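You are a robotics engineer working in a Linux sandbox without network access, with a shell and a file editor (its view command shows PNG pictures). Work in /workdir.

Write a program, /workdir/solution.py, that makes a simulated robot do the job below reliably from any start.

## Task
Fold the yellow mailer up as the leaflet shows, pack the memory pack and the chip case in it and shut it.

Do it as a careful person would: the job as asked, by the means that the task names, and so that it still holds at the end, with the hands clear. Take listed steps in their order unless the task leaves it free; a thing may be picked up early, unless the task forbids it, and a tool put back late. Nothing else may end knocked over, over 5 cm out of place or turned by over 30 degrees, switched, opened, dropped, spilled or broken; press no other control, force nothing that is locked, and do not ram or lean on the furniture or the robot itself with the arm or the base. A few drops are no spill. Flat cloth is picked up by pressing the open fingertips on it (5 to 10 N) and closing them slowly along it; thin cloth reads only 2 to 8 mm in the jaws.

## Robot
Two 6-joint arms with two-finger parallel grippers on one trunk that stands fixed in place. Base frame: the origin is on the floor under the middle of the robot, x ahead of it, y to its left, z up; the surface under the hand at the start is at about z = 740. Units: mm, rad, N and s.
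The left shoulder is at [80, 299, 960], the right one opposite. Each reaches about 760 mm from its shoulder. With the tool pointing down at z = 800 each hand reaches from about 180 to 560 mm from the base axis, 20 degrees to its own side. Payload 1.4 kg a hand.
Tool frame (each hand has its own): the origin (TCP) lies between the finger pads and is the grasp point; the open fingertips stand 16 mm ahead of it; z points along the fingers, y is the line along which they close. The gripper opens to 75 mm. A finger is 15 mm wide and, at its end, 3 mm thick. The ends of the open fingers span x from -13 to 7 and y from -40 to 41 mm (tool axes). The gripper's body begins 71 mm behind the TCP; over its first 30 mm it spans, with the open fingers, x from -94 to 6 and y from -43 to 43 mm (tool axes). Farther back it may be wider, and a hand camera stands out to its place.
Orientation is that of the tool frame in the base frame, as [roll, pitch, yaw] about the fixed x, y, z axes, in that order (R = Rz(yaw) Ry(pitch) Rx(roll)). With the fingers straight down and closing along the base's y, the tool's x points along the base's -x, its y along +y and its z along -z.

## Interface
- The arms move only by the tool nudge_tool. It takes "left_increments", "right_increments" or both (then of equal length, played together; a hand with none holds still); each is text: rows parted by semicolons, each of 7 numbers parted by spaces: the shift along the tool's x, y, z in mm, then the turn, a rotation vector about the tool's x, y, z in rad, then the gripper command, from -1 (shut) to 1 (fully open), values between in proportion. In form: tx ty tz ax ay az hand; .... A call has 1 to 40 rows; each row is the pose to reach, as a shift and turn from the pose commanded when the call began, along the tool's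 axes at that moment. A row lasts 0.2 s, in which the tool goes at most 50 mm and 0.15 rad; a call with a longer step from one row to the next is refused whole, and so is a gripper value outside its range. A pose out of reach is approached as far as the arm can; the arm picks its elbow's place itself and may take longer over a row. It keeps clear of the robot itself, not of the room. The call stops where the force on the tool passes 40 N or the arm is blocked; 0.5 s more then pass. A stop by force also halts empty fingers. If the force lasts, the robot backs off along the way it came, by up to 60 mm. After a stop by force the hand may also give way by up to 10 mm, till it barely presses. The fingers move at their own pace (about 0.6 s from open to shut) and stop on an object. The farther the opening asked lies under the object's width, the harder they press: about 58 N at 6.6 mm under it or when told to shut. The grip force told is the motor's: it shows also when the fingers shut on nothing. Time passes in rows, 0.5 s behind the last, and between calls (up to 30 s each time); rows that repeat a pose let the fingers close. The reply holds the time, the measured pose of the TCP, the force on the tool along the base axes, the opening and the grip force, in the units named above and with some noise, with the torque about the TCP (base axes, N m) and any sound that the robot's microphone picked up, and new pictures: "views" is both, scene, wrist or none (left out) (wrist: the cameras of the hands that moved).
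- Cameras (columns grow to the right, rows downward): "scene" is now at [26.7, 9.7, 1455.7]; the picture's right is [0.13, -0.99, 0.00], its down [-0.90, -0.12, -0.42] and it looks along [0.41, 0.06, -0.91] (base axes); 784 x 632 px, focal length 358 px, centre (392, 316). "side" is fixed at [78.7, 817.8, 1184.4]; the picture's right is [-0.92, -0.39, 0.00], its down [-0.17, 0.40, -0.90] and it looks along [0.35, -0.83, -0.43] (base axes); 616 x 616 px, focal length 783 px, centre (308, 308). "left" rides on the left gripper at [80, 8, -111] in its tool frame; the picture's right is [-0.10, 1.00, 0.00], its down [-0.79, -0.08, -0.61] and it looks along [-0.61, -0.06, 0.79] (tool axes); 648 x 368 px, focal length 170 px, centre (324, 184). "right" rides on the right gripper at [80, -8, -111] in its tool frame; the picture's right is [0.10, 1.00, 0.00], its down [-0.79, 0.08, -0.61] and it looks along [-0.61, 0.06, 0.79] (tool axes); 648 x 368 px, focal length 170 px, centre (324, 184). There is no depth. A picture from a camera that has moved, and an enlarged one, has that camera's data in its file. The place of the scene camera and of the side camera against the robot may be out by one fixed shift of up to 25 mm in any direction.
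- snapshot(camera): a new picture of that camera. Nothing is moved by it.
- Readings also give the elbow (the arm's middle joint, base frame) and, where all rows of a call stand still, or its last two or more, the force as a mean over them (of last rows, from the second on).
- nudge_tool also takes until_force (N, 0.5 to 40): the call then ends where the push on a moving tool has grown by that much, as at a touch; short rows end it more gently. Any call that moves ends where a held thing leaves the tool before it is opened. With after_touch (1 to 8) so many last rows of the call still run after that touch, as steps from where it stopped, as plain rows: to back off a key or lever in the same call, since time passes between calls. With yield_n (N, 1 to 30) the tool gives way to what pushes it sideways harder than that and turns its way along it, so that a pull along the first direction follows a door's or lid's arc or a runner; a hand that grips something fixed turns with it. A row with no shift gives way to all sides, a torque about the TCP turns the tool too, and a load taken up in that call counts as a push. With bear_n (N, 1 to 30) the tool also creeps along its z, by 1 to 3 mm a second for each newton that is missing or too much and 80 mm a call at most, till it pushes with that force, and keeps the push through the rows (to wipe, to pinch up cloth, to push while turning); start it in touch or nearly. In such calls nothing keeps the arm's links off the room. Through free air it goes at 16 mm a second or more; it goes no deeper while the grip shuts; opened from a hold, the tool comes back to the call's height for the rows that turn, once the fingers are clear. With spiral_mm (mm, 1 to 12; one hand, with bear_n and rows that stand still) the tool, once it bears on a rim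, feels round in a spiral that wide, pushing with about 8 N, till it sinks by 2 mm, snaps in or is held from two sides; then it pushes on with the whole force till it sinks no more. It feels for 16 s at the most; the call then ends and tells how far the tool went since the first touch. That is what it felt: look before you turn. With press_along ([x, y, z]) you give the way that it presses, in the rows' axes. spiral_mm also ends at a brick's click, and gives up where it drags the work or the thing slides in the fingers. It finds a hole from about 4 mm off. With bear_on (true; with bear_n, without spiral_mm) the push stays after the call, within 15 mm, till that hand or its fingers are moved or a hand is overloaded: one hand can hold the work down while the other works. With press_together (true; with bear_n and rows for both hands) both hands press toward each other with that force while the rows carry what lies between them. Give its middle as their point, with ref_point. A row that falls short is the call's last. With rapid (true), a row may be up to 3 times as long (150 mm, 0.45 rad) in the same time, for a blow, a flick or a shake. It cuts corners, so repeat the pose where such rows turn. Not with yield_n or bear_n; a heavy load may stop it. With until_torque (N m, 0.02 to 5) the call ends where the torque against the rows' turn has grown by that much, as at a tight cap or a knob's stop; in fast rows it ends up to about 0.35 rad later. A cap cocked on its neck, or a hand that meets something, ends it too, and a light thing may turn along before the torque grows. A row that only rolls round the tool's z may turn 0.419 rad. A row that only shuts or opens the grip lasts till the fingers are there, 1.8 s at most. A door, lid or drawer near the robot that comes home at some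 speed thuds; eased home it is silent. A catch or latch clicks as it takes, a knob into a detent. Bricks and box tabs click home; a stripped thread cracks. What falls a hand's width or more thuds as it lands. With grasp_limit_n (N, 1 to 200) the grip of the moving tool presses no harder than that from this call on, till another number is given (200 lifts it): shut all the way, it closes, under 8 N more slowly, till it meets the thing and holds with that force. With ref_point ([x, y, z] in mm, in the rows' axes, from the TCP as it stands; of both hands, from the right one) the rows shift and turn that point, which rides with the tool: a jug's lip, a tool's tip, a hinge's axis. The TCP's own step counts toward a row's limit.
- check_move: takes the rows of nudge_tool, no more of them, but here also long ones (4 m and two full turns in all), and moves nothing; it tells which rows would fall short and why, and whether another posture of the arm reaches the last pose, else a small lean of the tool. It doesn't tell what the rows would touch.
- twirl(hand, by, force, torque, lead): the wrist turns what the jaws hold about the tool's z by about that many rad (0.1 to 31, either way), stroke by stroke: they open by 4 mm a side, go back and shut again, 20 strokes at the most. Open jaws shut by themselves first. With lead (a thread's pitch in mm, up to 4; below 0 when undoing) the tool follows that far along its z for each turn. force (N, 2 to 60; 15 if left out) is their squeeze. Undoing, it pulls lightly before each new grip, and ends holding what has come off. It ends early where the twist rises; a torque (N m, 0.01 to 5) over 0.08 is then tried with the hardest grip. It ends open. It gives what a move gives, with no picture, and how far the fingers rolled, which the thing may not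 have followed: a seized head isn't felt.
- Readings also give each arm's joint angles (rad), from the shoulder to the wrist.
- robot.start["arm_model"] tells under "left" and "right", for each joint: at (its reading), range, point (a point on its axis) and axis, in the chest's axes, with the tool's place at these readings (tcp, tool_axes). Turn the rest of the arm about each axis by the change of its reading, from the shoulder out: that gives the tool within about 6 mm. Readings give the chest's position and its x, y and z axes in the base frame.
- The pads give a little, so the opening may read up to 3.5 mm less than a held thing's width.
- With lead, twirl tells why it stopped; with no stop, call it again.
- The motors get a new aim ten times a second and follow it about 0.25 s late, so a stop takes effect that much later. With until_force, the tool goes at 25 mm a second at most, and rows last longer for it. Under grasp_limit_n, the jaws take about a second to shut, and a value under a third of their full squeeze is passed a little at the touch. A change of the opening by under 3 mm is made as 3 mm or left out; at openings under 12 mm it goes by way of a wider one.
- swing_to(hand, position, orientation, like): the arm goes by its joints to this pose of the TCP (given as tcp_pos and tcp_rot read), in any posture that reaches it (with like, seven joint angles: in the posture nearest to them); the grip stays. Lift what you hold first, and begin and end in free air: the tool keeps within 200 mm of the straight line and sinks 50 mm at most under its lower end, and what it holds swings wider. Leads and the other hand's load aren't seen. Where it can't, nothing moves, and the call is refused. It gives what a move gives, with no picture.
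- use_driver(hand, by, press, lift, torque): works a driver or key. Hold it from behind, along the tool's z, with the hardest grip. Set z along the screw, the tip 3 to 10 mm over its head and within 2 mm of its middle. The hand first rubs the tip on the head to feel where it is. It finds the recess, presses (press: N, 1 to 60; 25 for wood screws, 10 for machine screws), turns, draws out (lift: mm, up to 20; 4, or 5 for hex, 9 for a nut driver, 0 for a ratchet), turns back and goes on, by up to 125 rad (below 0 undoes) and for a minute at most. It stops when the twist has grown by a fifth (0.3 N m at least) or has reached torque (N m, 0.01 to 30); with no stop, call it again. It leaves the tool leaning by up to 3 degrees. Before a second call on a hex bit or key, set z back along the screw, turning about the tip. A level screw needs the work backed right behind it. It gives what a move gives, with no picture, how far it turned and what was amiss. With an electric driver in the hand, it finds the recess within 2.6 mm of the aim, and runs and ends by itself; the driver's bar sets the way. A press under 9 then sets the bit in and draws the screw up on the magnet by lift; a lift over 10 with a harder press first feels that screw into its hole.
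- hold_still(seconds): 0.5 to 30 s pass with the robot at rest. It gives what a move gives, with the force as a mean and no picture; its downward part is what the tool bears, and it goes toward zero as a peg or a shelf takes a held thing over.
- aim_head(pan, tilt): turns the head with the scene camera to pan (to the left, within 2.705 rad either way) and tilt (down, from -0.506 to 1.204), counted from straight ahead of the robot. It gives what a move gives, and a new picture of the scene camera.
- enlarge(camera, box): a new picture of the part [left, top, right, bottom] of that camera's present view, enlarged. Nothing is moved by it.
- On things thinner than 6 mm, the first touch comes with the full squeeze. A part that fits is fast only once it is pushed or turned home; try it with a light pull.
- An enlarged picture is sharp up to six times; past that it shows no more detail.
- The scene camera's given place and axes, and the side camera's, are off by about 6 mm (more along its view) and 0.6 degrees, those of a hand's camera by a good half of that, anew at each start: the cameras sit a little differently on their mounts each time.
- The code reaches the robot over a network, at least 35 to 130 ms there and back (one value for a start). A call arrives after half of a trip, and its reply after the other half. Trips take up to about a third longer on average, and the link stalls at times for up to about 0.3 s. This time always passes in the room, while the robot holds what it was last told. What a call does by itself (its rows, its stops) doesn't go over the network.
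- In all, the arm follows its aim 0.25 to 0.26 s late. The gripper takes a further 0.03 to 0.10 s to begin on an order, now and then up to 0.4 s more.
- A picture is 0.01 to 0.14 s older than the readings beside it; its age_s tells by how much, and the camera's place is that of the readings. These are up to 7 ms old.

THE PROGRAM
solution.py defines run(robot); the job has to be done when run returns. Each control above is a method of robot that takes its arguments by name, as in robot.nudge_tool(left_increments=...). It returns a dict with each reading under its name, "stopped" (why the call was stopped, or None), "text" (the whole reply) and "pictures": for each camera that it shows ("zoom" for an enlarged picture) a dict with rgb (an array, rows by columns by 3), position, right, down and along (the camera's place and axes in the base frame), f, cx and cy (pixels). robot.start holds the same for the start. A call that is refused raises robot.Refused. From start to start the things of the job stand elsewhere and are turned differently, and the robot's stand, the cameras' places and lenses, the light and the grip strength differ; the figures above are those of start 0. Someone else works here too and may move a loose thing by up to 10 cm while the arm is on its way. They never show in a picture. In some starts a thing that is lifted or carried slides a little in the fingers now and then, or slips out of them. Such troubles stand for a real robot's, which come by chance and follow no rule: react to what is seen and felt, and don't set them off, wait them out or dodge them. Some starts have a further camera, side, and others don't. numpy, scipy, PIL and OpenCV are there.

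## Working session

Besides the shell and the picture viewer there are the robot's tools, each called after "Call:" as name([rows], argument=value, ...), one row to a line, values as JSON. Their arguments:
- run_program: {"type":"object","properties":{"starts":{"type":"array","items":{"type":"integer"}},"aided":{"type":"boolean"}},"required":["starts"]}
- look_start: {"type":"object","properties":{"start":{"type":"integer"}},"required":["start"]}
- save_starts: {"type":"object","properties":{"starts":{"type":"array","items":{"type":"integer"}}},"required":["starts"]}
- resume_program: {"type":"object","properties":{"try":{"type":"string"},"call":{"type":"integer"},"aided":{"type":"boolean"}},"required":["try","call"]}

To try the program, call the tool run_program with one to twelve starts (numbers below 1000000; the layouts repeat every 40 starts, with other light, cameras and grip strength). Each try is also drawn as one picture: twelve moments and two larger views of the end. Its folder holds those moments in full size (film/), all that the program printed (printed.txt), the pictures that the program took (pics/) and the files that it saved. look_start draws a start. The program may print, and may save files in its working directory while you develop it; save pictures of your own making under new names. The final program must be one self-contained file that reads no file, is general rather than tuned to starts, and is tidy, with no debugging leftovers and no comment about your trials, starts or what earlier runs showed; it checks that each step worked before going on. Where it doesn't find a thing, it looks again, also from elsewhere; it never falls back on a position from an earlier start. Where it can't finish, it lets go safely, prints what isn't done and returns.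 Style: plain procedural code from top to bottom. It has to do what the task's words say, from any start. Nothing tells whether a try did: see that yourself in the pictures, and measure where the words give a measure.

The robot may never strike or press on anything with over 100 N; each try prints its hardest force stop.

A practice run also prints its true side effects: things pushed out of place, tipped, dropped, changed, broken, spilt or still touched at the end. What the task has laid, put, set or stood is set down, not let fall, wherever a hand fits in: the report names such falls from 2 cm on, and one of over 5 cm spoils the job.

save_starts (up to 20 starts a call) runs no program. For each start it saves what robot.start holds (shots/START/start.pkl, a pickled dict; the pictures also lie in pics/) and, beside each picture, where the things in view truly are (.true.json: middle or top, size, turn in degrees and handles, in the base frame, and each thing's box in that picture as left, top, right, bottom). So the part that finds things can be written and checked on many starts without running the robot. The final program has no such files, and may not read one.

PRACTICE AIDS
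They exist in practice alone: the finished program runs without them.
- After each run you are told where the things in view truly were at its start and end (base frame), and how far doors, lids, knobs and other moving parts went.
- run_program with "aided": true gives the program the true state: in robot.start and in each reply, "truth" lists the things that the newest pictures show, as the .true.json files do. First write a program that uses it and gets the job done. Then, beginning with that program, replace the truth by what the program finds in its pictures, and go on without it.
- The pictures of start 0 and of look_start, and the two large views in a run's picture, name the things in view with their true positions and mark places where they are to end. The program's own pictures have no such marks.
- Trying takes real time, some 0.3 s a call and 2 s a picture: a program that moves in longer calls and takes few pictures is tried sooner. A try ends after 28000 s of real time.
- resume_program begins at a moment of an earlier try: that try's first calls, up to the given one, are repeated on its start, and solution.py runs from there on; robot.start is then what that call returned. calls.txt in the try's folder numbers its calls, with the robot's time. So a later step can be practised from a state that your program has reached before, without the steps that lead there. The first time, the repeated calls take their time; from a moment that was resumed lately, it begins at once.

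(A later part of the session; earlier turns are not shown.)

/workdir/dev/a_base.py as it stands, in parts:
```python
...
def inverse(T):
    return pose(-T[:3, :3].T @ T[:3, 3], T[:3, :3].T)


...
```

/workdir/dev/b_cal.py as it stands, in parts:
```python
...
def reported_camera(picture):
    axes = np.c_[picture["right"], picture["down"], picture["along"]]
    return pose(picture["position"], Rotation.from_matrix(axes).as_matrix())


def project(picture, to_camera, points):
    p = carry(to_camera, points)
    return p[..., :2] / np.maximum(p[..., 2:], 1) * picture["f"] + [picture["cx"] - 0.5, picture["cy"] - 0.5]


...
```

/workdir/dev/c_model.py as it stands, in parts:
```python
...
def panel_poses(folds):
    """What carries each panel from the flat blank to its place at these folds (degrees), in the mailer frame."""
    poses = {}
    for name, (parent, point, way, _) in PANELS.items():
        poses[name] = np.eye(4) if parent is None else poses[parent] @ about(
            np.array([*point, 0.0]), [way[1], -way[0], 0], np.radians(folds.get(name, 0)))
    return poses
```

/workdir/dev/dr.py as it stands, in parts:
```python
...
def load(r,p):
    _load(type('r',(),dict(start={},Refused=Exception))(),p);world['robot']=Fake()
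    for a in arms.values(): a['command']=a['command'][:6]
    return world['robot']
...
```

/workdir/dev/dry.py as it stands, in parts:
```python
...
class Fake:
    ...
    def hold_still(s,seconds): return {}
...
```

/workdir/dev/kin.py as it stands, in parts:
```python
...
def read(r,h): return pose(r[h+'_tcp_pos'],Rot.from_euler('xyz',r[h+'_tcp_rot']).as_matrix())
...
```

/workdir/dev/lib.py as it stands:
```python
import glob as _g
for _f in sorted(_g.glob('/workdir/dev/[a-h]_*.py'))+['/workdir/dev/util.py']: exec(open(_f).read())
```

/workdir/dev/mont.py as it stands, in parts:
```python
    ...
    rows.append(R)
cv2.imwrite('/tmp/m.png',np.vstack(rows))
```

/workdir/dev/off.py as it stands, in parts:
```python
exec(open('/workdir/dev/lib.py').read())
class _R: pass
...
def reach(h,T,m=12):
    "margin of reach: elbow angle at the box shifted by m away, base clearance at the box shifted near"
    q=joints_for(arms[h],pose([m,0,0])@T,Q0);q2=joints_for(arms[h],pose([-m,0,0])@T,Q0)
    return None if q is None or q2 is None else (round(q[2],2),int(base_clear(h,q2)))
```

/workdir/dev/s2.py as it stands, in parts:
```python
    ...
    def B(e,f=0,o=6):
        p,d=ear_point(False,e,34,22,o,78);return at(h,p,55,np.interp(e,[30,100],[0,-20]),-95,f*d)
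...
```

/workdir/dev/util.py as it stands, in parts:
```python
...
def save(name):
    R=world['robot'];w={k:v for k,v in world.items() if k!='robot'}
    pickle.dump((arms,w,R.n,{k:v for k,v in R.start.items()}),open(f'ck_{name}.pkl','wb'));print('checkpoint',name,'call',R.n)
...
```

```bash
cd /workdir; cat dev/vis0.py dev/e3.py | head -100; cat dev/x2.py; ls runs | tail -5; ls runs/081_start3 runs/081_start3/pics | head -60; python3 -c "
import json;d=json.load(open('shots/0/pics/000_scene.true.json'))
for t in d['things']: print(t)
" | cut -c1-330
```

```text
from kin import *
import cv2
from scipy.optimize import least_squares
from scipy.ndimage import map_coordinates
HALF=[(10,-110.3),(87.5,-110.3),None,(87.5,-108.3),(109.5,-106.6),(134.4,-92.3),(134.4,-58.6),(130.3,-54.5),None,(134,-52.9),(149.8,-52.9),None,(149.8,-49),(212.9,-45.8),(212.9,-10.5),None,(212.9,10.5),(212.9,45.8),(149.8,49),None,(149.8,52.9),(134,52.9),None,(130.3,54.5),(134.4,58.6),(134.4,92.3),(109.5,106.6),(87.5,108.3),None,(80,112.8),(87.9,114.1),(97.1,118.1),(107.5,126.2),(118,138),(129,154.5),(129,185.4),(80,202.9),None,(74.7,210.4),(74.7,240.6),(72.6,250.2),(63.9,259.3),(53.7,262.2),(0,262.2),None,(81.6,-10.8),(81.6,10.8),(86.2,10.8),(86.2,-10.8),(81.6,-10.8)]
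def outline():
    P=[];N=[]
    for a,b in zip(HALF,HALF[1:]):
        if a and b:
            a=np.array(a);b=np.array(b);L=np.linalg.norm(b-a);n=max(1,int(L/4));t=((np.arange(n)+.5)/n)[:,None];d=(b-a)/L
            for s in(1,-1):
                P.append(np.c_[(a+t*(b-a))*[s,1],np.full(n,1.4)]);N.append(np.tile([d[1]*s,-d[0],0],(n,1)))
    return np.vstack(P),np.vstack(N)
def campose(p): return pose(p['position'],Rot.from_matrix(np.c_[p['right'],p['down'],p['along']]).as_matrix())
def inv(T): return pose(-T[:3,:3].T@T[:3,3],T[:3,:3].T)
def ex(x): return pose(x[:3],Rot.from_rotvec(x[3:6]).as_matrix())
def proj(p,T,P):
    Q=P@T[:3,:3].T+T[:3,3];z=np.maximum(Q[:,2:],1)
    return Q[:,:2]/z*p['f']+[p['cx']-.5,p['cy']-.5]
def yel(p):
    im=p['rgb'].astype('f4');Y=np.minimum(im[...,0],im[...,1]*1.2)-im[...,2]
    return cv2.GaussianBlur(Y,(0,0),.7),im.max(2)
def match(p,Y,V,T,P,N,rg):
    c=proj(p,T,P);t=proj(p,T,P+np.cross(N,[0,0,1])*.1)-c;n=t[:,::-1]*[1,-1];n/=np.linalg.norm(n,axis=1)[:,None]+1e-9;n*=np.sign(np.sum(n*(proj(p,T,P+N*.1)-c),1))[:,None]
    s=np.arange(-rg-1,rg+1.01,.5);q=c[:,None]+s[None,:,None]*n[:,None]
    v=map_coordinates(Y,[q[...,1],q[...,0]],order=1,cval=np.nan);g=v[:,:-4]-v[:,4:];s=s[2:-2]
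    ok=np.isfinite(g).all(1);g=np.nan_to_num(g);k=(g*(1-.5*(s/rg)**2)).argmax(1);gm=g[np.arange(len(g)),k];ok&=gm>20
    w=np.clip(g-.6*gm[:,None],0,None)*(abs(s-s[k][:,None])<2.1);d=(w*s).sum(1)/(w.sum(1)+1e-9)
    o=c+d[:,None]*n;out=o+n*6
    ok&=map_coordinates(V,[out[:,1],out[:,0]],order=1)>70
    return o,n,ok
def pnp(p,T,rgs=(30,20,12,8,4,3,2)):
    P,N=outline();Y,V=yel(p)
    for rg in rgs:
        o,n,ok=match(p,Y,V,T,P,N,rg)
        f=lambda x:np.r_[np.sum((proj(p,ex(x)@T,P[ok])-o[ok])*n[ok],1),x[:3]*rg/30]
        r=least_squares(f,np.zeros(6),loss='cauchy',f_scale=rg/6,x_scale=[1,1,1,.01,.01,.01]);T=ex(r.x)@T
    return T,ok.sum(),np.median(abs(r.fun)),np.sqrt(np.diag(np.linalg.inv(r.jac.T@r.jac)))*.3
def truepose(things):
    L={'left inner wall':(-185.3,0),'right inner wall':(185.3,0),'left outer wall':(-120.5,0),'right outer wall':(120.5,0),'left wall top':(-153.4,0),'right wall top':(153.4,0),'front wall':(0,-80.9),'back wall':(0,81),'left front ear':(-110,-79.7),'right front ear':(110,-79.7),'left back ear':(-110,79.7),'right back ear':(110,79.7),'':(0,0)}
    A=[];B=[]
    for t in things:
        n=t['name'][14:]
        if t['name'].startswith('yellow') and n in L:A.append(complex(*L[n]));B.append(complex(*t['centre'][:2]))
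    A=np.array(A);B=np.array(B);r=np.sum((B-B.mean())*np.conj(A-A.mean()));r/=abs(r);c=B.mean()-r*A.mean()
    return ex([c.real,c.imag,741.4,0,0,np.angle(r)])
import sys;sys.path.insert(0,'/workdir/dev')
from kin import *
DOWN=np.diag([-1.,1,-1])
def rz(a): return Rot.from_euler('z',a,degrees=True).as_matrix()
def ry(a): return Rot.from_euler('y',a,degrees=True).as_matrix()
import pickle
np.set_printoptions(precision=1,suppress=True,linewidth=200)
def run(robot):
    r=robot.start;log=[];HS=('left','right')
    cmd={h:read(r,h) for h in HS};m={h:mk(r,h) for h in HS};qc={h:m[h]['at'].copy() for h in HS}
    def go(tq,n=None,hold=1,g=-1):
        n=n or int(max(abs(tq[h]-qc[h]).max() for h in tq)/.04)+2
        kw={}
        for h in tq:
            rows=[]
            for i in range(n+hold):
                T=fk(m[h],qc[h]+(tq[h]-qc[h])*min(1,(i+1)/n))[0];d=np.linalg.inv(cmd[h])@T
                rows.append(' '.join('%.5f'%x for x in np.r_[d[:3,3],Rot.from_matrix(d[:3,:3]).as_rotvec(),g]))
            kw[h+'_increments']=';'.join(rows);cmd[h]=T
        r=robot.nudge_tool(**kw);show(r,{h:tq[h]-qc[h] for h in tq});qc.update(tq)
        return r
    def show(r,dq=None):
        o={}
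        for h in HS:
            q=ik(m[h],read(r,h),qc[h]);t=qc[h]+(dq[h] if dq else 0);o[h]=(q,t,dq[h] if dq else None)
        log.append((o,r))
    for p,R in[([380,150,800],DOWN),([300,160,850],rz(-60)@DOWN),([450,140,790],rz(-60)@ry(-35)@DOWN)]:
        T=pose(p,R);q0=ik(m['left'],T,[.3,.5,1.5,1,1.57,0.3]);q={'left':q0,'right':q0*[1,1,1,1,1,1]}
        F=np.diag([1,-1,1,1.]);q['right']=ik(m['right'],F@T@F,q0)
        mid={h:(q[h]+qc[h])/2 for h in HS};go(mid);go(q)
        for s in(1,-1):
            d=np.array([1,-1,-1,1,1,1.])*s
            go({h:q[h]-d*.06 for h in HS})
            go({h:q[h] for h in HS},n=6)
            for t in(.5,3):show(robot.hold_still(seconds=t))
            for k in(1,2):go({h:q[h]+d*.004*k for h in HS},n=1)
    pickle.dump(log,open('log.pkl','wb'))
def run(robot):
    robot=load(robot,'080_start3/ck_t.pkl');world['quiet']='lwt rwt low row liw riw lfe rfe lbe rbe fw bw llw rlw'
    shut2('right')
077_start3
078_start3
079_start3
080_start3
081_start3
runs/081_start3:
calls.txt
ck_u.pkl
film
film.png
pics
printed.txt
solution.py

runs/081_start3/pics:
514_zoom.json
514_zoom.png
517_zoom.json
517_zoom.png
519_zoom.json
519_zoom.png
521_zoom.json
521_zoom.png
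523_zoom.json
523_zoom.png
525_zoom.json
525_zoom.png
527_zoom.json
527_zoom.png
529_zoom.json
529_zoom.png
531_zoom.json
531_zoom.png
533_zoom.json
533_zoom.png
537_zoom.json
537_zoom.png
539_zoom.json
539_zoom.png
{'name': 'yellow mailer', 'centre': [307.0, 136.0, 741.0], 'size': [181.0, 103.0, 3.0], 'yaw': -78.0, 'tilt': 0, 'foot_top_z': [740.0, 743.0], 'box': [316, 311, 403, 363]}
{'name': 'memory pack', 'centre': [353.0, 393.0, 748.0], 'size': [120.0, 36.0, 16.0], 'yaw': -169.0, 'tilt': 0, 'foot_top_z': [740.0, 756.0], 'box': [236, 277, 260, 329]}
{'name': 'yellow mailer inside', 'top': [311.0, 137.0, 743.0], 'size': [137.0, 76.0], 'yaw': -78.0}
{'name': 'chip case', 'centre': [372.0, -271.0, 748.0], 'size': [72.0, 48.0, 17.0], 'yaw': -11.0, 'tilt': 0, 'foot_top_z': [740.0, 757.0], 'box': [536, 311, 566, 349]}
{'name': 'yellow mailer left wall top', 'centre': [276.0, 286.0, 741.0], 'moves': 'turns', 'axis': [0.98, 0.2, 0.0], 'pivot': [277.0, 283.0, 741.0], 'now': -0.0, 'shut_open': [90.0, 0.0], 'box': [284, 320, 290, 363]}
{'name': 'yellow mailer left inner wall', 'centre': [269.0, 317.0, 741.0], 'handles': [[265.0, 338.0, 741.0]], 'moves': 'turns', 'axis': [0.98, 0.2, 0.0], 'pivot': [275.0, 289.0, 741.0], 'now': -0.0, 'shut_open': [90.0, 0.0], 'box': [257, 320, 287, 364]}
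{'name': 'yellow mailer left outer wall', 'centre': [283.0, 254.0, 741.0], 'moves': 'turns', 'axis': [0.98, 0.2, 0.0], 'pivot': [289.0, 225.0, 741.0], 'now': -0.0, 'shut_open': [90.0, 0.0], 'box': [287, 317, 317, 365]}
{'name': 'yellow mailer right front ear', 'centre': [252.0, 12.0, 741.0], 'handles': [[259.0, -4.0, 741.0]], 'moves': 'turns', 'axis': [-0.98, -0.2, 0.0], 'pivot': [245.0, 34.0, 741.0], 'now': -0.0, 'shut_open': [90.0, 0.0], 'box': [401, 356, 426, 383]}
{'name': 'yellow mailer right wall top', 'centre': [339.0, -14.0, 741.0], 'moves': 'turns', 'axis': [-0.98, -0.2, 0.0], 'pivot': [338.0, -11.0, 741.0], 'now': -0.0, 'shut_open': [90.0, 0.0], 'box': [426, 310, 434, 353]}
{'name': 'yellow mailer right outer wall', 'centre': [332.0, 18.0, 741.0], 'moves': 'turns', 'axis': [-0.98, -0.2, 0.0], 'pivot': [326.0, 47.0, 741.0], 'now': -0.0, 'shut_open': [90.0, 0.0], 'box': [399, 309, 431, 356]}
{'name': 'yellow mailer right inner wall', 'centre': [345.0, -45.0, 741.0], 'handles': [[350.0, -66.0, 741.0]], 'moves': 'turns', 'axis': [-0.98, -0.2, 0.0], 'pivot': [339.0, -17.0, 741.0], 'now': -0.0, 'shut_open': [90.0, 0.0], 'box': [429, 310, 457, 352]}
{'name': 'yellow mailer left front ear', 'centre': [207.0, 227.0, 741.0], 'handles': [[207.0, 245.0, 741.0]], 'moves': 'turns', 'axis': [0.98, 0.2, 0.0], 'pivot': [209.0, 205.0, 741.0], 'now': -0.0, 'shut_open': [90.0, 0.0], 'box': [294, 363, 318, 387]}
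{'name': 'yellow mailer left back ear', 'centre': [363.0, 260.0, 741.0], 'handles': [[356.0, 276.0, 741.0]], 'moves': 'turns', 'axis': [0.98, 0.2, 0.0], 'pivot': [369.0, 238.0, 741.0], 'now': 0.0, 'shut_open': [90.0, 0.0], 'box': [297, 294, 318, 317]}
{'name': 'yellow mailer front wall', 'centre': [228.0, 120.0, 741.0], 'moves': 'turns', 'axis': [-0.2, 0.98, 0.0], 'pivot': [257.0, 126.0, 741.0], 'now': 0.0, 'shut_open': [90.0, 0.0], 'box': [317, 356, 404, 389]}
{'name': 'yellow mailer right back ear', 'centre': [408.0, 45.0, 741.0], 'handles': [[407.0, 27.0, 741.0]], 'moves': 'turns', 'axis': [-0.98, -0.2, 0.0], 'pivot': [405.0, 67.0, 741.0], 'now': 0.0, 'shut_open': [90.0, 0.0], 'box': [395, 289, 403, 310]}
{'name': 'yellow mailer left lid wing', 'centre': [444.0, 268.0, 741.0], 'handles': [[450.0, 290.0, 741.0]], 'moves': 'turns', 'axis': [0.98, 0.2, 0.0], 'pivot': [446.0, 246.0, 741.0], 'now': 0.0, 'shut_open': [90.0, 0.0], 'box': [301, 259, 322, 293]}
```

View /workdir/start0/pics/000_scene.png

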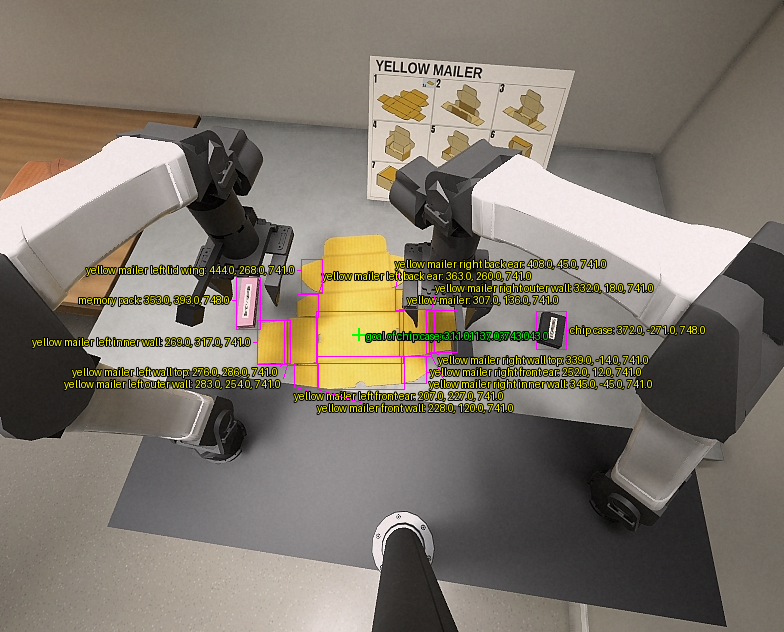

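```bash
cd /workdir; for d in runs/*; do echo "$d $(stat -c %y $d/solution.py | cut -c12-19) $(stat -c %y $d/printed.txt 2>/dev/null| cut -c12-19) $(stat -c %y $d/film.png 2>/dev/null| cut -c12-19) $(wc -l < $d/calls.txt) $(tail -1 $d/calls.txt | cut -c1-50)"; done | awk 'NR<=24 || NR>76'; nproc; cat runs/081_start3/pics/539_zoom.json
```

```text
runs/003_start3 10:38:36 10:38:37 00:00:00 13 13 1.1 s snapshot
runs/004_start3 10:41:48 10:43:07 00:00:00 49 49 98.4 s nudge_tool
runs/005_start3 10:45:10 10:45:11 00:00:00 24 24 23.2 s enlarge
runs/006_start14 10:49:35 10:49:36 00:00:00 42 42 80.7 s nudge_tool
runs/006_start25 10:49:35 10:49:36 00:00:00 42 42 76.3 s nudge_tool
runs/006_start3 10:49:36 10:49:36 00:00:00 42 42 79.8 s nudge_tool
runs/007_start25 10:55:19 10:55:52 00:00:00 31 31 31.4 s nudge_tool
runs/008_start25 10:57:42 10:59:37 00:00:00 82 82 107.1 s nudge_tool
runs/009_start25 11:00:30 11:01:30 00:00:00 55 55 79.0 s nudge_tool
runs/010_start30 11:03:41 11:06:03 00:00:00 78 78 130.7 s enlarge
runs/011_start30 11:07:37 11:09:10 00:00:00 66 66 88.0 s enlarge
runs/012_start30 11:10:53 11:11:19 00:00:00 66 66 88.0 s enlarge
runs/013_start30 11:12:37 11:13:20 00:00:00 73 73 97.9 s enlarge
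runs/014_start30 11:14:22 11:14:58 00:00:00 68 68 86.7 s enlarge
runs/015_start3 11:17:48 11:19:43 00:00:00 61 61 101.6 s enlarge
runs/016_start3 11:21:20 11:22:57 00:00:00 75 75 107.3 s enlarge
runs/017_start3 11:24:03 11:24:20 00:00:00 64 64 106.5 s nudge_tool
runs/018_start3 11:24:51 11:25:33 00:00:00 80 80 130.1 s nudge_tool
runs/019_start3 11:26:07 11:26:07 00:00:00 80 80 130.1 s nudge_tool
runs/020_start3 11:28:06 11:28:52 00:00:00 76 76 109.6 s enlarge
runs/021_start3 11:31:18 11:32:22 00:00:00 74 74 116.1 s enlarge
runs/022_start3 11:33:36 11:36:32 00:00:00 103 103 181.3 s enlarge
runs/023_start3 11:39:56 11:40:47 00:00:00 71 71 110.4 s nudge_tool
runs/024_start3 11:42:13 11:42:29 00:00:00 78 78 127.1 s nudge_tool
runs/075_start3 15:21:23 15:22:42 00:00:00 384 384 578.0 s nudge_tool
runs/076_start3 15:25:07 15:26:18 00:00:00 421 421 629.4 s enlarge
runs/077_start3 15:32:50 15:35:07 00:00:00 462 462 673.8 s enlarge
runs/078_start3 15:38:09 15:39:03 00:00:00 460 460 680.0 s snapshot
runs/079_start3 15:41:15 15:42:30 00:00:00 489 489 737.6 s enlarge
runs/080_start3 15:44:43 15:45:54 00:00:00 478 478 714.1 s enlarge
runs/081_start3 15:49:32 15:50:33 00:00:00 479 479 717.0 s enlarge
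2
{"position": [-124.5, 1064.5, 1271.2], "right": [-0.8271, -0.562, 0.0], "down": [-0.1775, 0.2612, -0.9488], "along": [0.5333, -0.7848, -0.3158], "f": 3178.5, "cx": -86.4, "cy": 210.3, "age_s": 0.049}
```

```bash
cd /workdir; python3 - <<'E'
import json,glob,pickle
import numpy as np
for s in range(40):
    T={}
    for f in glob.glob(f'shots/{s}/pics/*.true.json'):
        for t in json.load(open(f))['things']: T[t['name']]=t
    st=pickle.load(open(f'shots/{s}/start.pkl','rb'))
    g=lambda n:(T[n]['centre'][0],T[n]['centre'][1],T[n]['yaw']) if n in T else (0,0,0)
    o=[n for n in T if not n.startswith('yellow mailer') and n not in('memory pack','chip case')]
    print(s,'%4d %4d %4d |'%g('yellow mailer'),'%4d %4d %4d |'%g('memory pack'),'%4d %4d %4d |'%g('chip case'),np.round(st['left_tcp_pos']).astype(int),np.round(st['right_tcp_pos']).astype(int),'S' if 'side' in st['pictures'] else '',[(n[:12],[int(x) for x in T[n].get('centre',T[n].get('top'))[:2]]) for n in o])
E
```

```text
0  307  136  -78 |  353  393 -169 |  372 -271  -11 | [274 285 950] [269 -17 952] S []
1  452  -25 -105 |  460  288 -105 |  495 -321  -20 | [310 118 976] [ 255 -473  992] S []
2  308   12  -97 |  394  338   75 |  396 -326   35 | [358 169 952] [ 315 -107  973] S []
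3  456  -36  -83 |  476  263   97 |  499 -374   36 | [278 443 996] [ 304 -550  951] S []
4  399  -60 -147 |  374  265   71 |  356 -342   12 | [323  74 954] [ 326 -222  978] S []
5  485   36  -97 |  525  397  123 |  456 -262   20 | [301 546 953] [ 280 -443  951] S []
6  474   45  -85 |  464  347   24 |  543 -303   -2 | [356 172 951] [ 309 -123  952] S []
7  480 -106  -93 |  490  266  -39 |  469 -394    9 | [ 264   74 1010] [ 293 -156  985] S []
8  483  -49  -41 |  510  353   15 |  490 -289  -29 | [ 266  454 1012] [ 318 -530  953] S []
9  370  122  -20 |  339  468  114 |  363 -183   24 | [ 309  248 1019] [268 -24 952] S []
10  461  134 -105 |  483  416  131 |  545 -285   33 | [ 279  182 1000] [ 366 -460  949] S []
11  406   34  -41 |  431  364   36 |  380 -243  -17 | [359 162 952] [ 313 -112  952] S []
12  407    9  -60 |  459  304  -25 |  418 -345   40 | [314 109 952] [ 290 -157 1014] S []
13  433 -126  -94 |  420  244   52 |  498 -434  -22 | [371 450 953] [ 280 -182  998] S []
14  349   57  -70 |  398  359   29 |  363 -221   -4 | [323 232 999] [320 -94 952] S []
15  303  -55 -108 |  362  272  -43 |  440 -395    1 | [263  76 989] [ 325 -223  995] S []
16  468   71 -113 |  440  361  160 |  532 -294   12 | [299 149 974] [ 310 -121  950] S []
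17  456  -45  -84 |  561  355   13 |  529 -325   18 | [ 268  452 1010] [ 258 -472 1021] S []
18  376   72  -61 |  333  352 -134 |  390 -273   21 | [331 259 952] [269 -41 952] S []
19  461   -6 -136 |  377  345  116 |  467 -308    4 | [351 187 952] [ 328 -524  954] S []
20  488 -157  -56 |  450  270   15 |  481 -391   30 | [326  75 952] [ 382 -245  950] S []
21  374  102  -52 |  344  418  -29 |  378 -225    2 | [330 216 952] [267 -54 952] S []
22  442   57  -95 |  493  360  -93 |  474 -277   13 | [244 485 995] [317 -97 951] S []
23  489   24  -88 |  475  361 -170 |  508 -269   -2 | [302 142 988] [ 315 -110  951] S []
24  408  -35  -71 |  465  350  112 |  400 -305   -8 | [310 127 952] [ 313 -112  952] S []
25  339  -38  -89 |  383  314   81 |  333 -324    4 | [ 260   74 1003] [ 308 -122  982] S []
26  327  150 -109 |  334  447   77 |  373 -185   -8 | [217 609 951] [269 -19 952] S []
27  357   89 -107 |  404  425  -83 |  474 -203   35 | [315 239 951] [ 294 -409  947] S []
28  391   20  -77 |  348  392  -86 |  412 -278  -31 | [359 166 952] [ 312 -118  952] S []
29  355  158 -106 |  277  406   27 |  331 -278    4 | [329 310 950] [ 303 -384  946] S []
30  411   12  -91 |  436  406 -146 |  517 -214   15 | [301 552 950] [ 346 -493  953] S []
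31  380  116  -77 |  376  422  -43 |  448 -167  -14 | [ 319  231 1024] [268 -21 951] S []
32  401   95  -83 |  462  417  127 |  384 -287   24 | [276 577 955] [319 -95 952] S []
33  363  -30 -109 |  406  349  -95 |  316 -295    4 | [ 259   89 1006] [ 346 -190  950] S []
34  385   20  -72 |  459  361 -173 |  434 -336   37 | [ 253   98 1017] [ 306 -128  952] S []
35  319  119    2 |  313  421 -164 |  383 -229    6 | [323 270 986] [266 -50 951] S []
36  277    6  -79 |  386  400   76 |  394 -257   27 | [352 177 952] [ 256  -85 1015] S []
37  312   -5 -109 |  439  298   53 |  354 -337  -24 | [311 114 952] [ 259 -471  994] S []
38  509   21 -127 |  450  403   27 |  537 -248  -22 | [304 136 979] [324 -77 952] S []
39  494  147  -81 |  452  458  111 |  470 -182   14 | [350 336 952] [ 379 -438  949] S []
```

```bash
cd /workdir; cat > /tmp/rect.py <<'E'
import pickle,sys
exec(open('/workdir/dev/lib.py').read())
from PIL import Image
ims=[]
for s in (9,26,29,31,39,10,13,20,7,17,35,36):
    p=pickle.load(open(f'shots/{s}/start.pkl','rb'))['pictures']['scene']
    xs,ys=np.arange(900,100,-3.),np.arange(750,-750,-3.)
    g=np.stack(np.broadcast_arrays(xs[:,None],ys,740.),-1);px=project(p,inverse(reported_camera(p)),g).astype(np.float32)
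    im=cv2.remap(p['rgb'],px[...,0],px[...,1],cv2.INTER_LINEAR).copy()
    for y in(-400,0,400): cv2.circle(im,(int((750-y)/3),int((900-375)/3)),3,(255,0,0),-1)
    cv2.putText(im,str(s),(5,20),0,.7,(0,255,0),2);ims.append(im)
Image.fromarray(np.vstack([np.hstack(ims[i:i+3]) for i in range(0,12,3)])).save('/tmp/m.png')
E
python3 /tmp/rect.py
```

```text
(no output)
```

View /tmp/m.png

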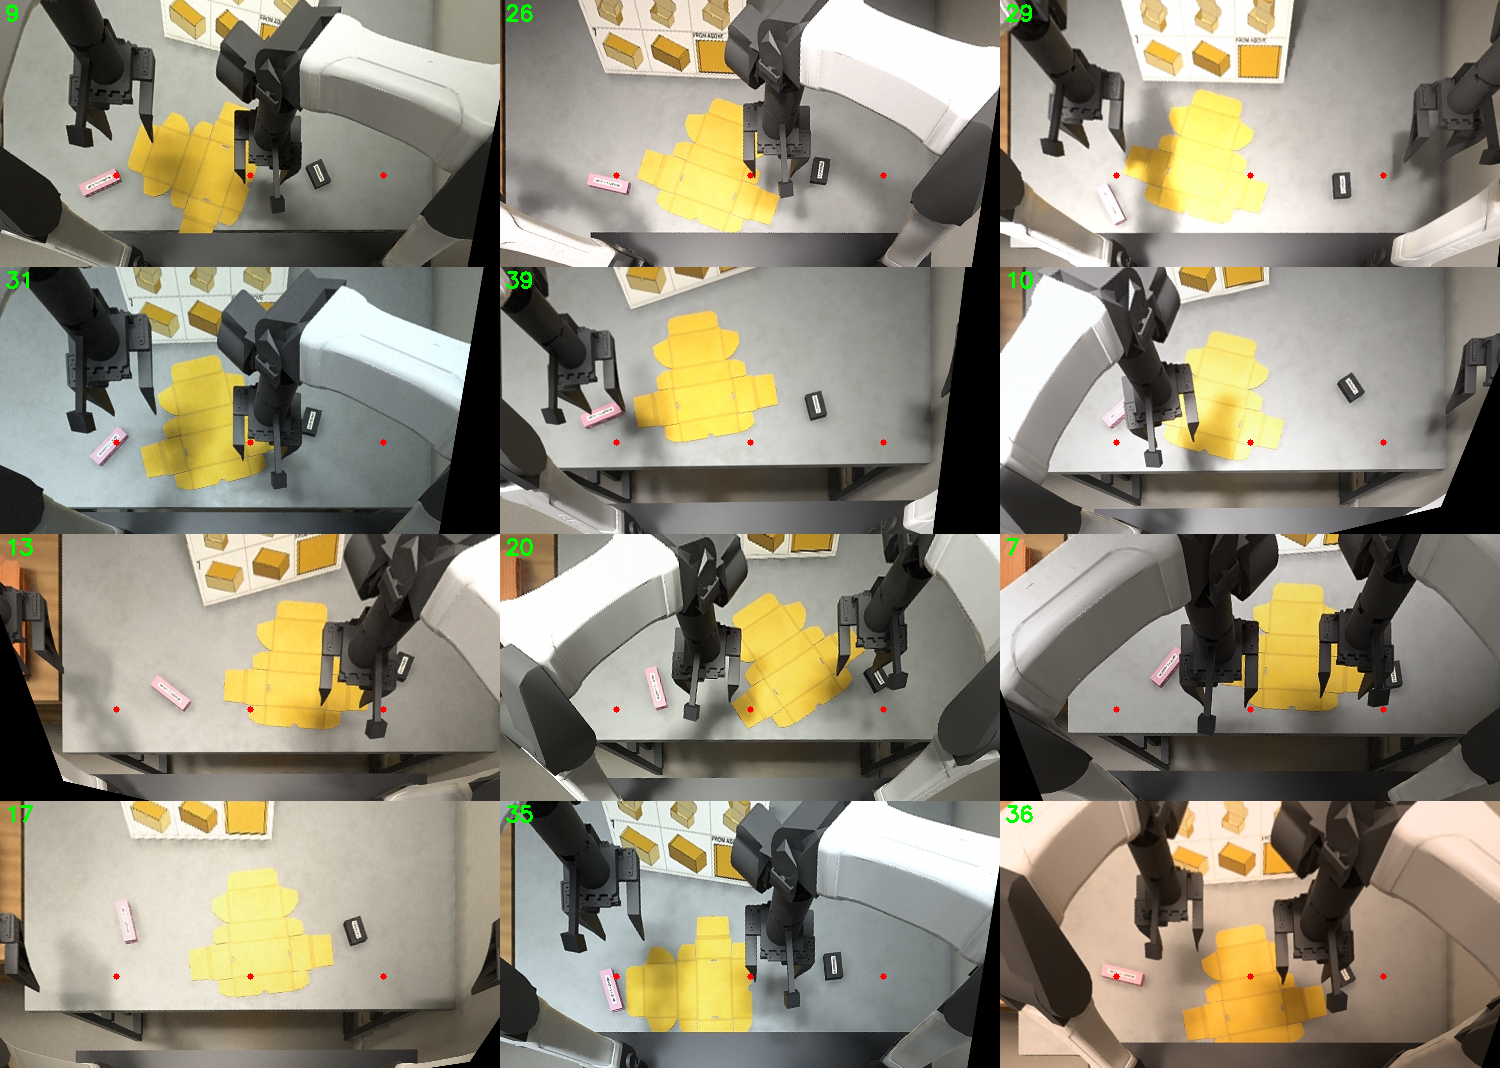

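```bash
mkdir -p /workdir/src; cd /workdir/src
cat > a_base.py <<'E'
"""Fold the yellow mailer, pack the memory pack and the chip case in it and shut it."""

import re
from collections import namedtuple

import cv2
import numpy as np
from scipy.ndimage import map_coordinates
from scipy.optimize import least_squares
from scipy.spatial.transform import Rotation

HANDS = ("left", "right")
OTHER = dict(left="right", right="left")
SIDE = dict(left=-1, right=1)
TABLE_Z = 740.0
CARD = 2.8

arms = {}    # per hand: kinematics, calibration and the state of its command
world = {}   # the robot, the scene camera and what is known of the mailer


class Trouble(Exception):
    """A step did not go as planned."""


# ---------------------------------------------------------------- geometry

def unit(v):
    return np.asarray(v, float) / np.linalg.norm(v)


def pose(position, rotation=np.eye(3)):
    T = np.eye(4)
    T[:3, :3] = rotation
    T[:3, 3] = position
    return T


def spin(rotation_vector):
    return cv2.Rodrigues(np.asarray(rotation_vector, float))[0]


def rotvec(rotation):
    return Rotation.from_matrix(rotation).as_rotvec()


def twist(x):
    return pose(x[:3], spin(x[3:6]))


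def about(point, axis, angle):
    R = spin(np.asarray(axis, float) * angle)
    return pose(point - R @ point, R)


def flat_pose(x, y, yaw, height=CARD / 2):
    return twist([x, y, TABLE_Z + height, 0, 0, np.radians(yaw)])


def yaw_of(T):
    return np.degrees(np.arctan2(T[1, 0], T[0, 0]))


def inverse(T):
    return pose(-T[:3, :3].T @ T[:3, 3], T[:3, :3].T)


def carry(T, points):
    return np.asarray(points, float) @ T[:3, :3].T + T[:3, 3]


def difference(A, B):
    """The shift and turn that lead from B to A."""
    return np.r_[A[:3, 3] - B[:3, 3], rotvec(A[:3, :3] @ B[:3, :3].T)]


def close(A, B, distance, degrees):
    d = difference(A, B)
    return np.linalg.norm(d[:3]) < distance and np.linalg.norm(d[3:]) < np.radians(degrees)


def blend(A, B, t):
    d = difference(B, A) * t
    return pose(A[:3, 3] + d[:3], spin(d[3:]) @ A[:3, :3])


# ---------------------------------------------------------------- arms
# A hand's pose is that of the end of its fingertips, with the tool's axes.
# A stance is such a pose, the push to give there (force and moment) and the opening of the jaws.

Stance = namedtuple("Stance", "pose push jaws")

JOINTS = [0, 1, 3, 4, 5, 6]
TIP = pose([0.5, 0, 16])
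USUAL_POSTURE = np.array([0.3, 0.6, 1.5, 0.8, 1.57, 0.0])
NO_PUSH = np.zeros(6)
OPEN = 75.0
# A joint moves only while its command leads it by its friction, and gives under load like a spring.
FRICTION = np.array([7.0, 16.5, 16.0, 15.0, 14.5, 14.0]) / 1000
FRICTION_AT_REACH = np.array([0.0, 15.0, 0.0, 0.0, 0.0, 0.0]) / 1000
SAG = np.array([0.0, -3.2, -3.2, -0.6, -1.0, 0.5]) / 1000
STIFFNESS = np.array([80.0, 80.0, 80.0, 10.0, 10.0, 10.0]) * 1000
MOST_TRIM = np.array([0.04, 0.04, 0.04, 0.12, 0.12, 0.05])


def joint_chain(arm, q):
    """The TCP's pose at these joint angles, and its Jacobian."""
    T = np.eye(4)
    axes, points = [], []
    for axis, point, angle in zip(arm["axes"], arm["points"], q - arm["at"]):
        axes.append(T[:3, :3] @ axis)
        points.append(carry(T, point))
        T = T @ about(point, axis, angle)
    T = T @ arm["tcp"]
    return T, np.vstack([np.cross(axes, T[:3, 3] - points).T, np.transpose(axes)])


def solve_chain(arm, T, q):
    """Joint angles near q that put the TCP at T, or None."""
    weight = np.array([1, 1, 1, 300, 300, 300])
    for _ in range(60):
        now, jacobian = joint_chain(arm, q)
        error = difference(T, now) * weight
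        if np.abs(error).max() < 0.02:
            return q
        jacobian = jacobian * weight[:, None]
        step = np.linalg.solve(jacobian.T @ jacobian + 4 * np.eye(6), jacobian.T @ error)
        q = q + step * min(1, 0.3 / np.abs(step).max())
    return None


def tip_at(arm, q):
    """Where the fingertips truly are at these joint readings."""
    return arm["base"] @ joint_chain(arm, q + arm["offsets"])[0] @ TIP


def joints_for(arm, T, q=USUAL_POSTURE):
    """The joint readings near q at which the fingertips truly are at T, or None out of reach."""
    q = solve_chain(arm, inverse(arm["base"]) @ T @ inverse(TIP), q + arm["offsets"])
    if q is None:
        return None
    q = q - arm["offsets"]
    if np.any(q < arm["range"][:, 0] + 0.04) or np.any(q > arm["range"][:, 1] - 0.04) or q[2] < 0.3:
        return None
    return q


def tip(hand):
    return tip_at(arms[hand], arms[hand]["q"])


def aim(hand):
    """The stance that the hand was last sent to, without its push."""
    return Stance(tip_at(arms[hand], arms[hand]["goal"]), NO_PUSH, arms[hand]["jaws"])


def take_readings(reply):
    for hand, arm in arms.items():
        read = pose(reply[hand + "_tcp_pos"], Rotation.from_euler("xyz", reply[hand + "_tcp_rot"]).as_matrix())
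        rough = np.array(reply[hand + "_joint angles"])[JOINTS]
        q = solve_chain(arm, read, rough)
        arm.update(q=rough if q is None else q, gap=reply[hand + "_finger_gap"])
    return reply


def relax(*hands):
    """Take the place where a hand has got to as its goal."""
    for hand in hands:
        arms[hand].update(goal=arms[hand]["q"], slack=np.zeros(6), trim=np.zeros(6))


def set_up_arms(robot):
    start = robot.start
    world.update(robot=robot, clicks=0)
    chest = pose(start["chest position"], Rotation.from_matrix(np.transpose(start["chest axes"])).as_matrix())
    for hand, side in SIDE.items():
        model = start["arm_model"][hand]
        camera_axes = [[0.098 * side, -0.787, -0.609], [0.995, 0.077 * side, 0.06 * side], [0, -0.612, 0.791]]
        bracket = inverse(TIP) @ pose([80.4, -7.8 * side, -111], Rotation.from_matrix(camera_axes).as_matrix())
        arms[hand] = dict(
            axes=np.array([chest[:3, :3] @ unit(model["axis"][j]) for j in JOINTS]),
            points=carry(chest, model["point"])[JOINTS],
            at=np.array(model["at"])[JOINTS],
            range=np.array(model["range"])[JOINTS],
            tcp=chest @ pose(model["tcp"], Rotation.from_matrix(np.transpose(model["tool_axes"])).as_matrix()),
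            bracket=bracket, mount=bracket, base=np.eye(4), offsets=np.zeros(6), sightings=[], touches=[],
            push=NO_PUSH, jaws=OPEN)
    take_readings(start)
    relax(*HANDS)
    for arm in arms.values():
        arm["command"] = np.r_[arm["q"], 1]


def commanded_step(hand, start, end):
    return inverse(joint_chain(arms[hand], start[:6])[0]) @ joint_chain(arms[hand], end[:6])[0]


def in_short_steps(rows):
    """These rows (per hand, six joint angles and the gripper command), with more put in where steps are long."""
    last, short = {hand: arms[hand]["command"] for hand in rows[0]}, []
    for row in rows:
        steps = [commanded_step(hand, last[hand], row[hand]) for hand in row]
        size = max(max(np.linalg.norm(T[:3, 3]) / 46, np.linalg.norm(rotvec(T[:3, :3])) / 0.14) for T in steps)
        parts = int(size) + 1
        for k in range(1, parts + 1):
            short.append({hand: last[hand] + (row[hand] - last[hand]) * k / parts for hand in row})
        last = row
    return short


def send(rows, options):
    """Send rows to the robot in as few calls as it takes."""
    while rows:
        rows = in_short_steps(rows)
        texts, taken = {hand: [] for hand in rows[0]}, 0
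        for row in rows[:40]:
            moves = {hand: commanded_step(hand, arms[hand]["command"], row[hand]) for hand in row}
            if any(np.linalg.norm(rotvec(T[:3, :3])) > 2.4 for T in moves.values()):
                break
            for hand, T in moves.items():
                texts[hand].append(" ".join("%.5f" % x for x in (*T[:3, 3], *rotvec(T[:3, :3]), row[hand][6])))
            taken += 1
        increments = {hand + "_increments": ";".join(text) for hand, text in texts.items()}
        reply = take_readings(world["robot"].nudge_tool(**increments, **options))
        world["clicks"] += len(re.findall(r"heard:.*click", reply["text"]))
        if not reply["stopped"] and "out of reach" not in reply["text"]:
            for hand, command in rows[taken - 1].items():
                arms[hand]["command"] = command
            rows = rows[taken:]
            continue
        # A stop sets the command of both arms back to where they are.
        standing = {hand: arm["command"] for hand, arm in arms.items()}
        let_go = re.search(r"row (\d+).*held thing left", reply["text"])
        done = min(int(let_go[1]) if let_go else 0, len(rows) - 1)
        for hand, arm in arms.items():
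            arm["command"] = np.r_[arm["q"], rows[done].get(hand, standing[hand])[6]]
        if not let_go:
            relax(*HANDS)
            for arm in arms.values():
                arm["push"] = NO_PUSH
            raise Trouble("the arms were stopped (%s)" % (reply["stopped"] or "out of reach"))
        rows = [{**standing, **row} for row in rows[done:]]


def play(paths, repeats=1, **options):
    """Run joint paths (per hand, one entry a row), leading each joint by its friction and by the push wanted."""
    rows = [{} for _ in range(max(len(path) for path in paths.values()) + repeats)]
    for hand, path in paths.items():
        arm = arms[hand]
        for row, (q, push, jaws) in zip(rows, path + [path[-1]] * len(rows)):
            arm.update(slack=np.clip(arm["slack"] + (q - arm["goal"]) / 0.002, -1, 1), goal=q, push=push, jaws=jaws)
            T, jacobian = joint_chain(arm, q + arm["offsets"])
            torque = jacobian.T @ np.r_[push[:3], push[3:] + np.cross(T[:3, :3] @ TIP[:3, 3], push[:3])]
            friction = (FRICTION + FRICTION_AT_REACH * np.sin(q[1])) * arm["slack"]
            row[hand] = np.r_[q + SAG + arm["trim"] + friction + torque / STIFFNESS, 2 * jaws / OPEN - 1]
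    send(rows, options)


def reachable_joints(hand, T, q=USUAL_POSTURE):
    q = joints_for(arms[hand], T, q)
    if q is None:
        raise Trouble("the %s hand cannot reach %s" % (hand, np.round(T[:3, 3])))
    return q


def straight(hand, way, speed):
    """The joint path that takes a hand straight through these stances at this speed (mm/s)."""
    q, path = arms[hand]["goal"], []
    last = aim(hand)._replace(push=arms[hand]["push"])
    for step in way:
        d, more_push = difference(step.pose, last.pose), step.push - last.push
        length = max(np.linalg.norm(d[:3]), 150 * np.linalg.norm(d[3:]), 2 * np.linalg.norm(more_push[:3]))
        count = int(length / (0.2 * speed)) + 1
        for t in np.arange(1, count + 1) / count:
            q = reachable_joints(hand, blend(last.pose, step.pose, t), q)
            path.append((q, last.push + more_push * t, last.jaws + (step.jaws - last.jaws) * t))
        last = step
    return path


def move(ways, speed=120):
    """Move one hand or both, each through its list of stances."""
    play({hand: straight(hand, way, speed) for hand, way in ways.items()})


def go(hand, way, speed=120):
    move({hand: way}, speed)


def swing(stances):
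    """Move one hand or both to a stance by the joints; for free air only."""
    paths = {}
    for hand, target in stances.items():
        start, end = arms[hand]["goal"], reachable_joints(hand, target.pose)
        count = int(np.max(np.abs(end - start) / [0.09, 0.09, 0.11, 0.13, 0.13, 0.13])) + 2
        paths[hand] = [(q, NO_PUSH, target.jaws) for q in np.linspace(start, end, count + 1)[1:]]
    play(paths)


def follow(ways, speed=60):
    """Go through stances one by one, making up for what the load holds a hand back."""
    for steps in zip(*ways.values()):
        move({hand: [step] for hand, step in zip(ways, steps)}, speed)
        for hand in ways:
            arm = arms[hand]
            arm["trim"] = np.clip(arm["trim"] + 0.7 * (arm["goal"] - arm["q"]), -MOST_TRIM, MOST_TRIM)


def drop_trim(hand):
    arms[hand]["trim"] = np.zeros(6)


def settle(hand):
    """Bring a hand that is in free air exactly to where it was sent."""
    arm = arms[hand]
    for _ in range(4):
        if close(aim(hand).pose, tip(hand), 0.8, 5):
            return
        error = arm["goal"] - arm["q"]
        back = (error * arm["slack"] < 0.001) & (np.abs(error) > 0.0015)
        arm["trim"] = np.where(back, 0.5 * error, arm["trim"] + error)
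        arm["slack"] = np.where(back, 0.85 * np.sign(error), arm["slack"])
        play({hand: [(arm["goal"], NO_PUSH, arm["jaws"])]})


def grip(hand, jaws, force=200):
    play({hand: [(arms[hand]["goal"], arms[hand]["push"], jaws)]}, repeats=3, grasp_limit_n=force)


def wait(seconds):
    take_readings(world["robot"].hold_still(seconds=seconds))
E
python3 - <<'E'
s=open('/workdir/dev/c_model.py').read()
open('/workdir/src/b_model.py','w').write('\n'+s.replace('np.radians(folds.get(name, 0))','np.radians(folds[name])'))
E
cat b_model.py | head -8; grep -h "stopped\|heard\|out of reach" /workdir/runs/*/printed.txt | cut -c1-260 | sed 's/call [0-9]*//; s/[0-9.]\+/N/g' | sort | uniq -c | sort -rn | head -14
```

```text
# ---------------------------------------------------------------- the mailer
# Mailer frame: origin in the middle of the floor, u to the right, v toward the lid, z up.

def both_halves(half):
    return half + [(-u, v) for u, v in half[::-1]]

     16     raise Trouble("the arm was stopped: %s" % reply["stopped"])
     11     ['stopped in row N (left hand): the held thing left the tool; the commanded pose is now the measured one']
      7     ['right hand out of reach, approached as far as the arm can: row N (row N: the arm would meet the other arm; short by N mm and N rad)']
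      6 <run_path>NTrouble: the arm was stopped: None
      5 <run_path>NTrouble: the arm was stopped: stopped in row N (left hand): the force on the tool passed its limit at N N (the readings are from after the stop); the commanded pose is now the measured one
      5     ['stops so far: N, the hardest at N N', 'stopped in row N (left hand): the force on the tool passed its limit at N N (the readings are from after the stop); the commanded pose is now the measured one']
      3     raise Trouble("the arms were stopped: %s" % reply["stopped"])
      2 <run_path>NTrouble: the arms were stopped: None
      2 <run_path>NTrouble: the arm was stopped: stopped in row N (right hand): the force on the tool passed its limit at N N (the readings are from after the stop); the commanded pose is now the measured one
      2 <run_path>NTrouble: the arm was stopped: stopped in row N (left hand): the held thing left the tool; the commanded pose is now the measured one
      2     ['stops so far: N, the hardest at N N', 'stopped in row N (right hand): the force on the tool passed its limit at N N (the readings are from after the stop); the commanded pose is now the measured one']
      2     ['heard: click']
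      2     ["right hand out of reach, approached as far as the arm can: row N (row N: the arm would meet the robot's body; short by N mm and N rad)"]
      1 stopped in row N (left hand): the force on the tool passed its limit at N N (the readings are from after the stop); the commanded pose is now the measured one
```

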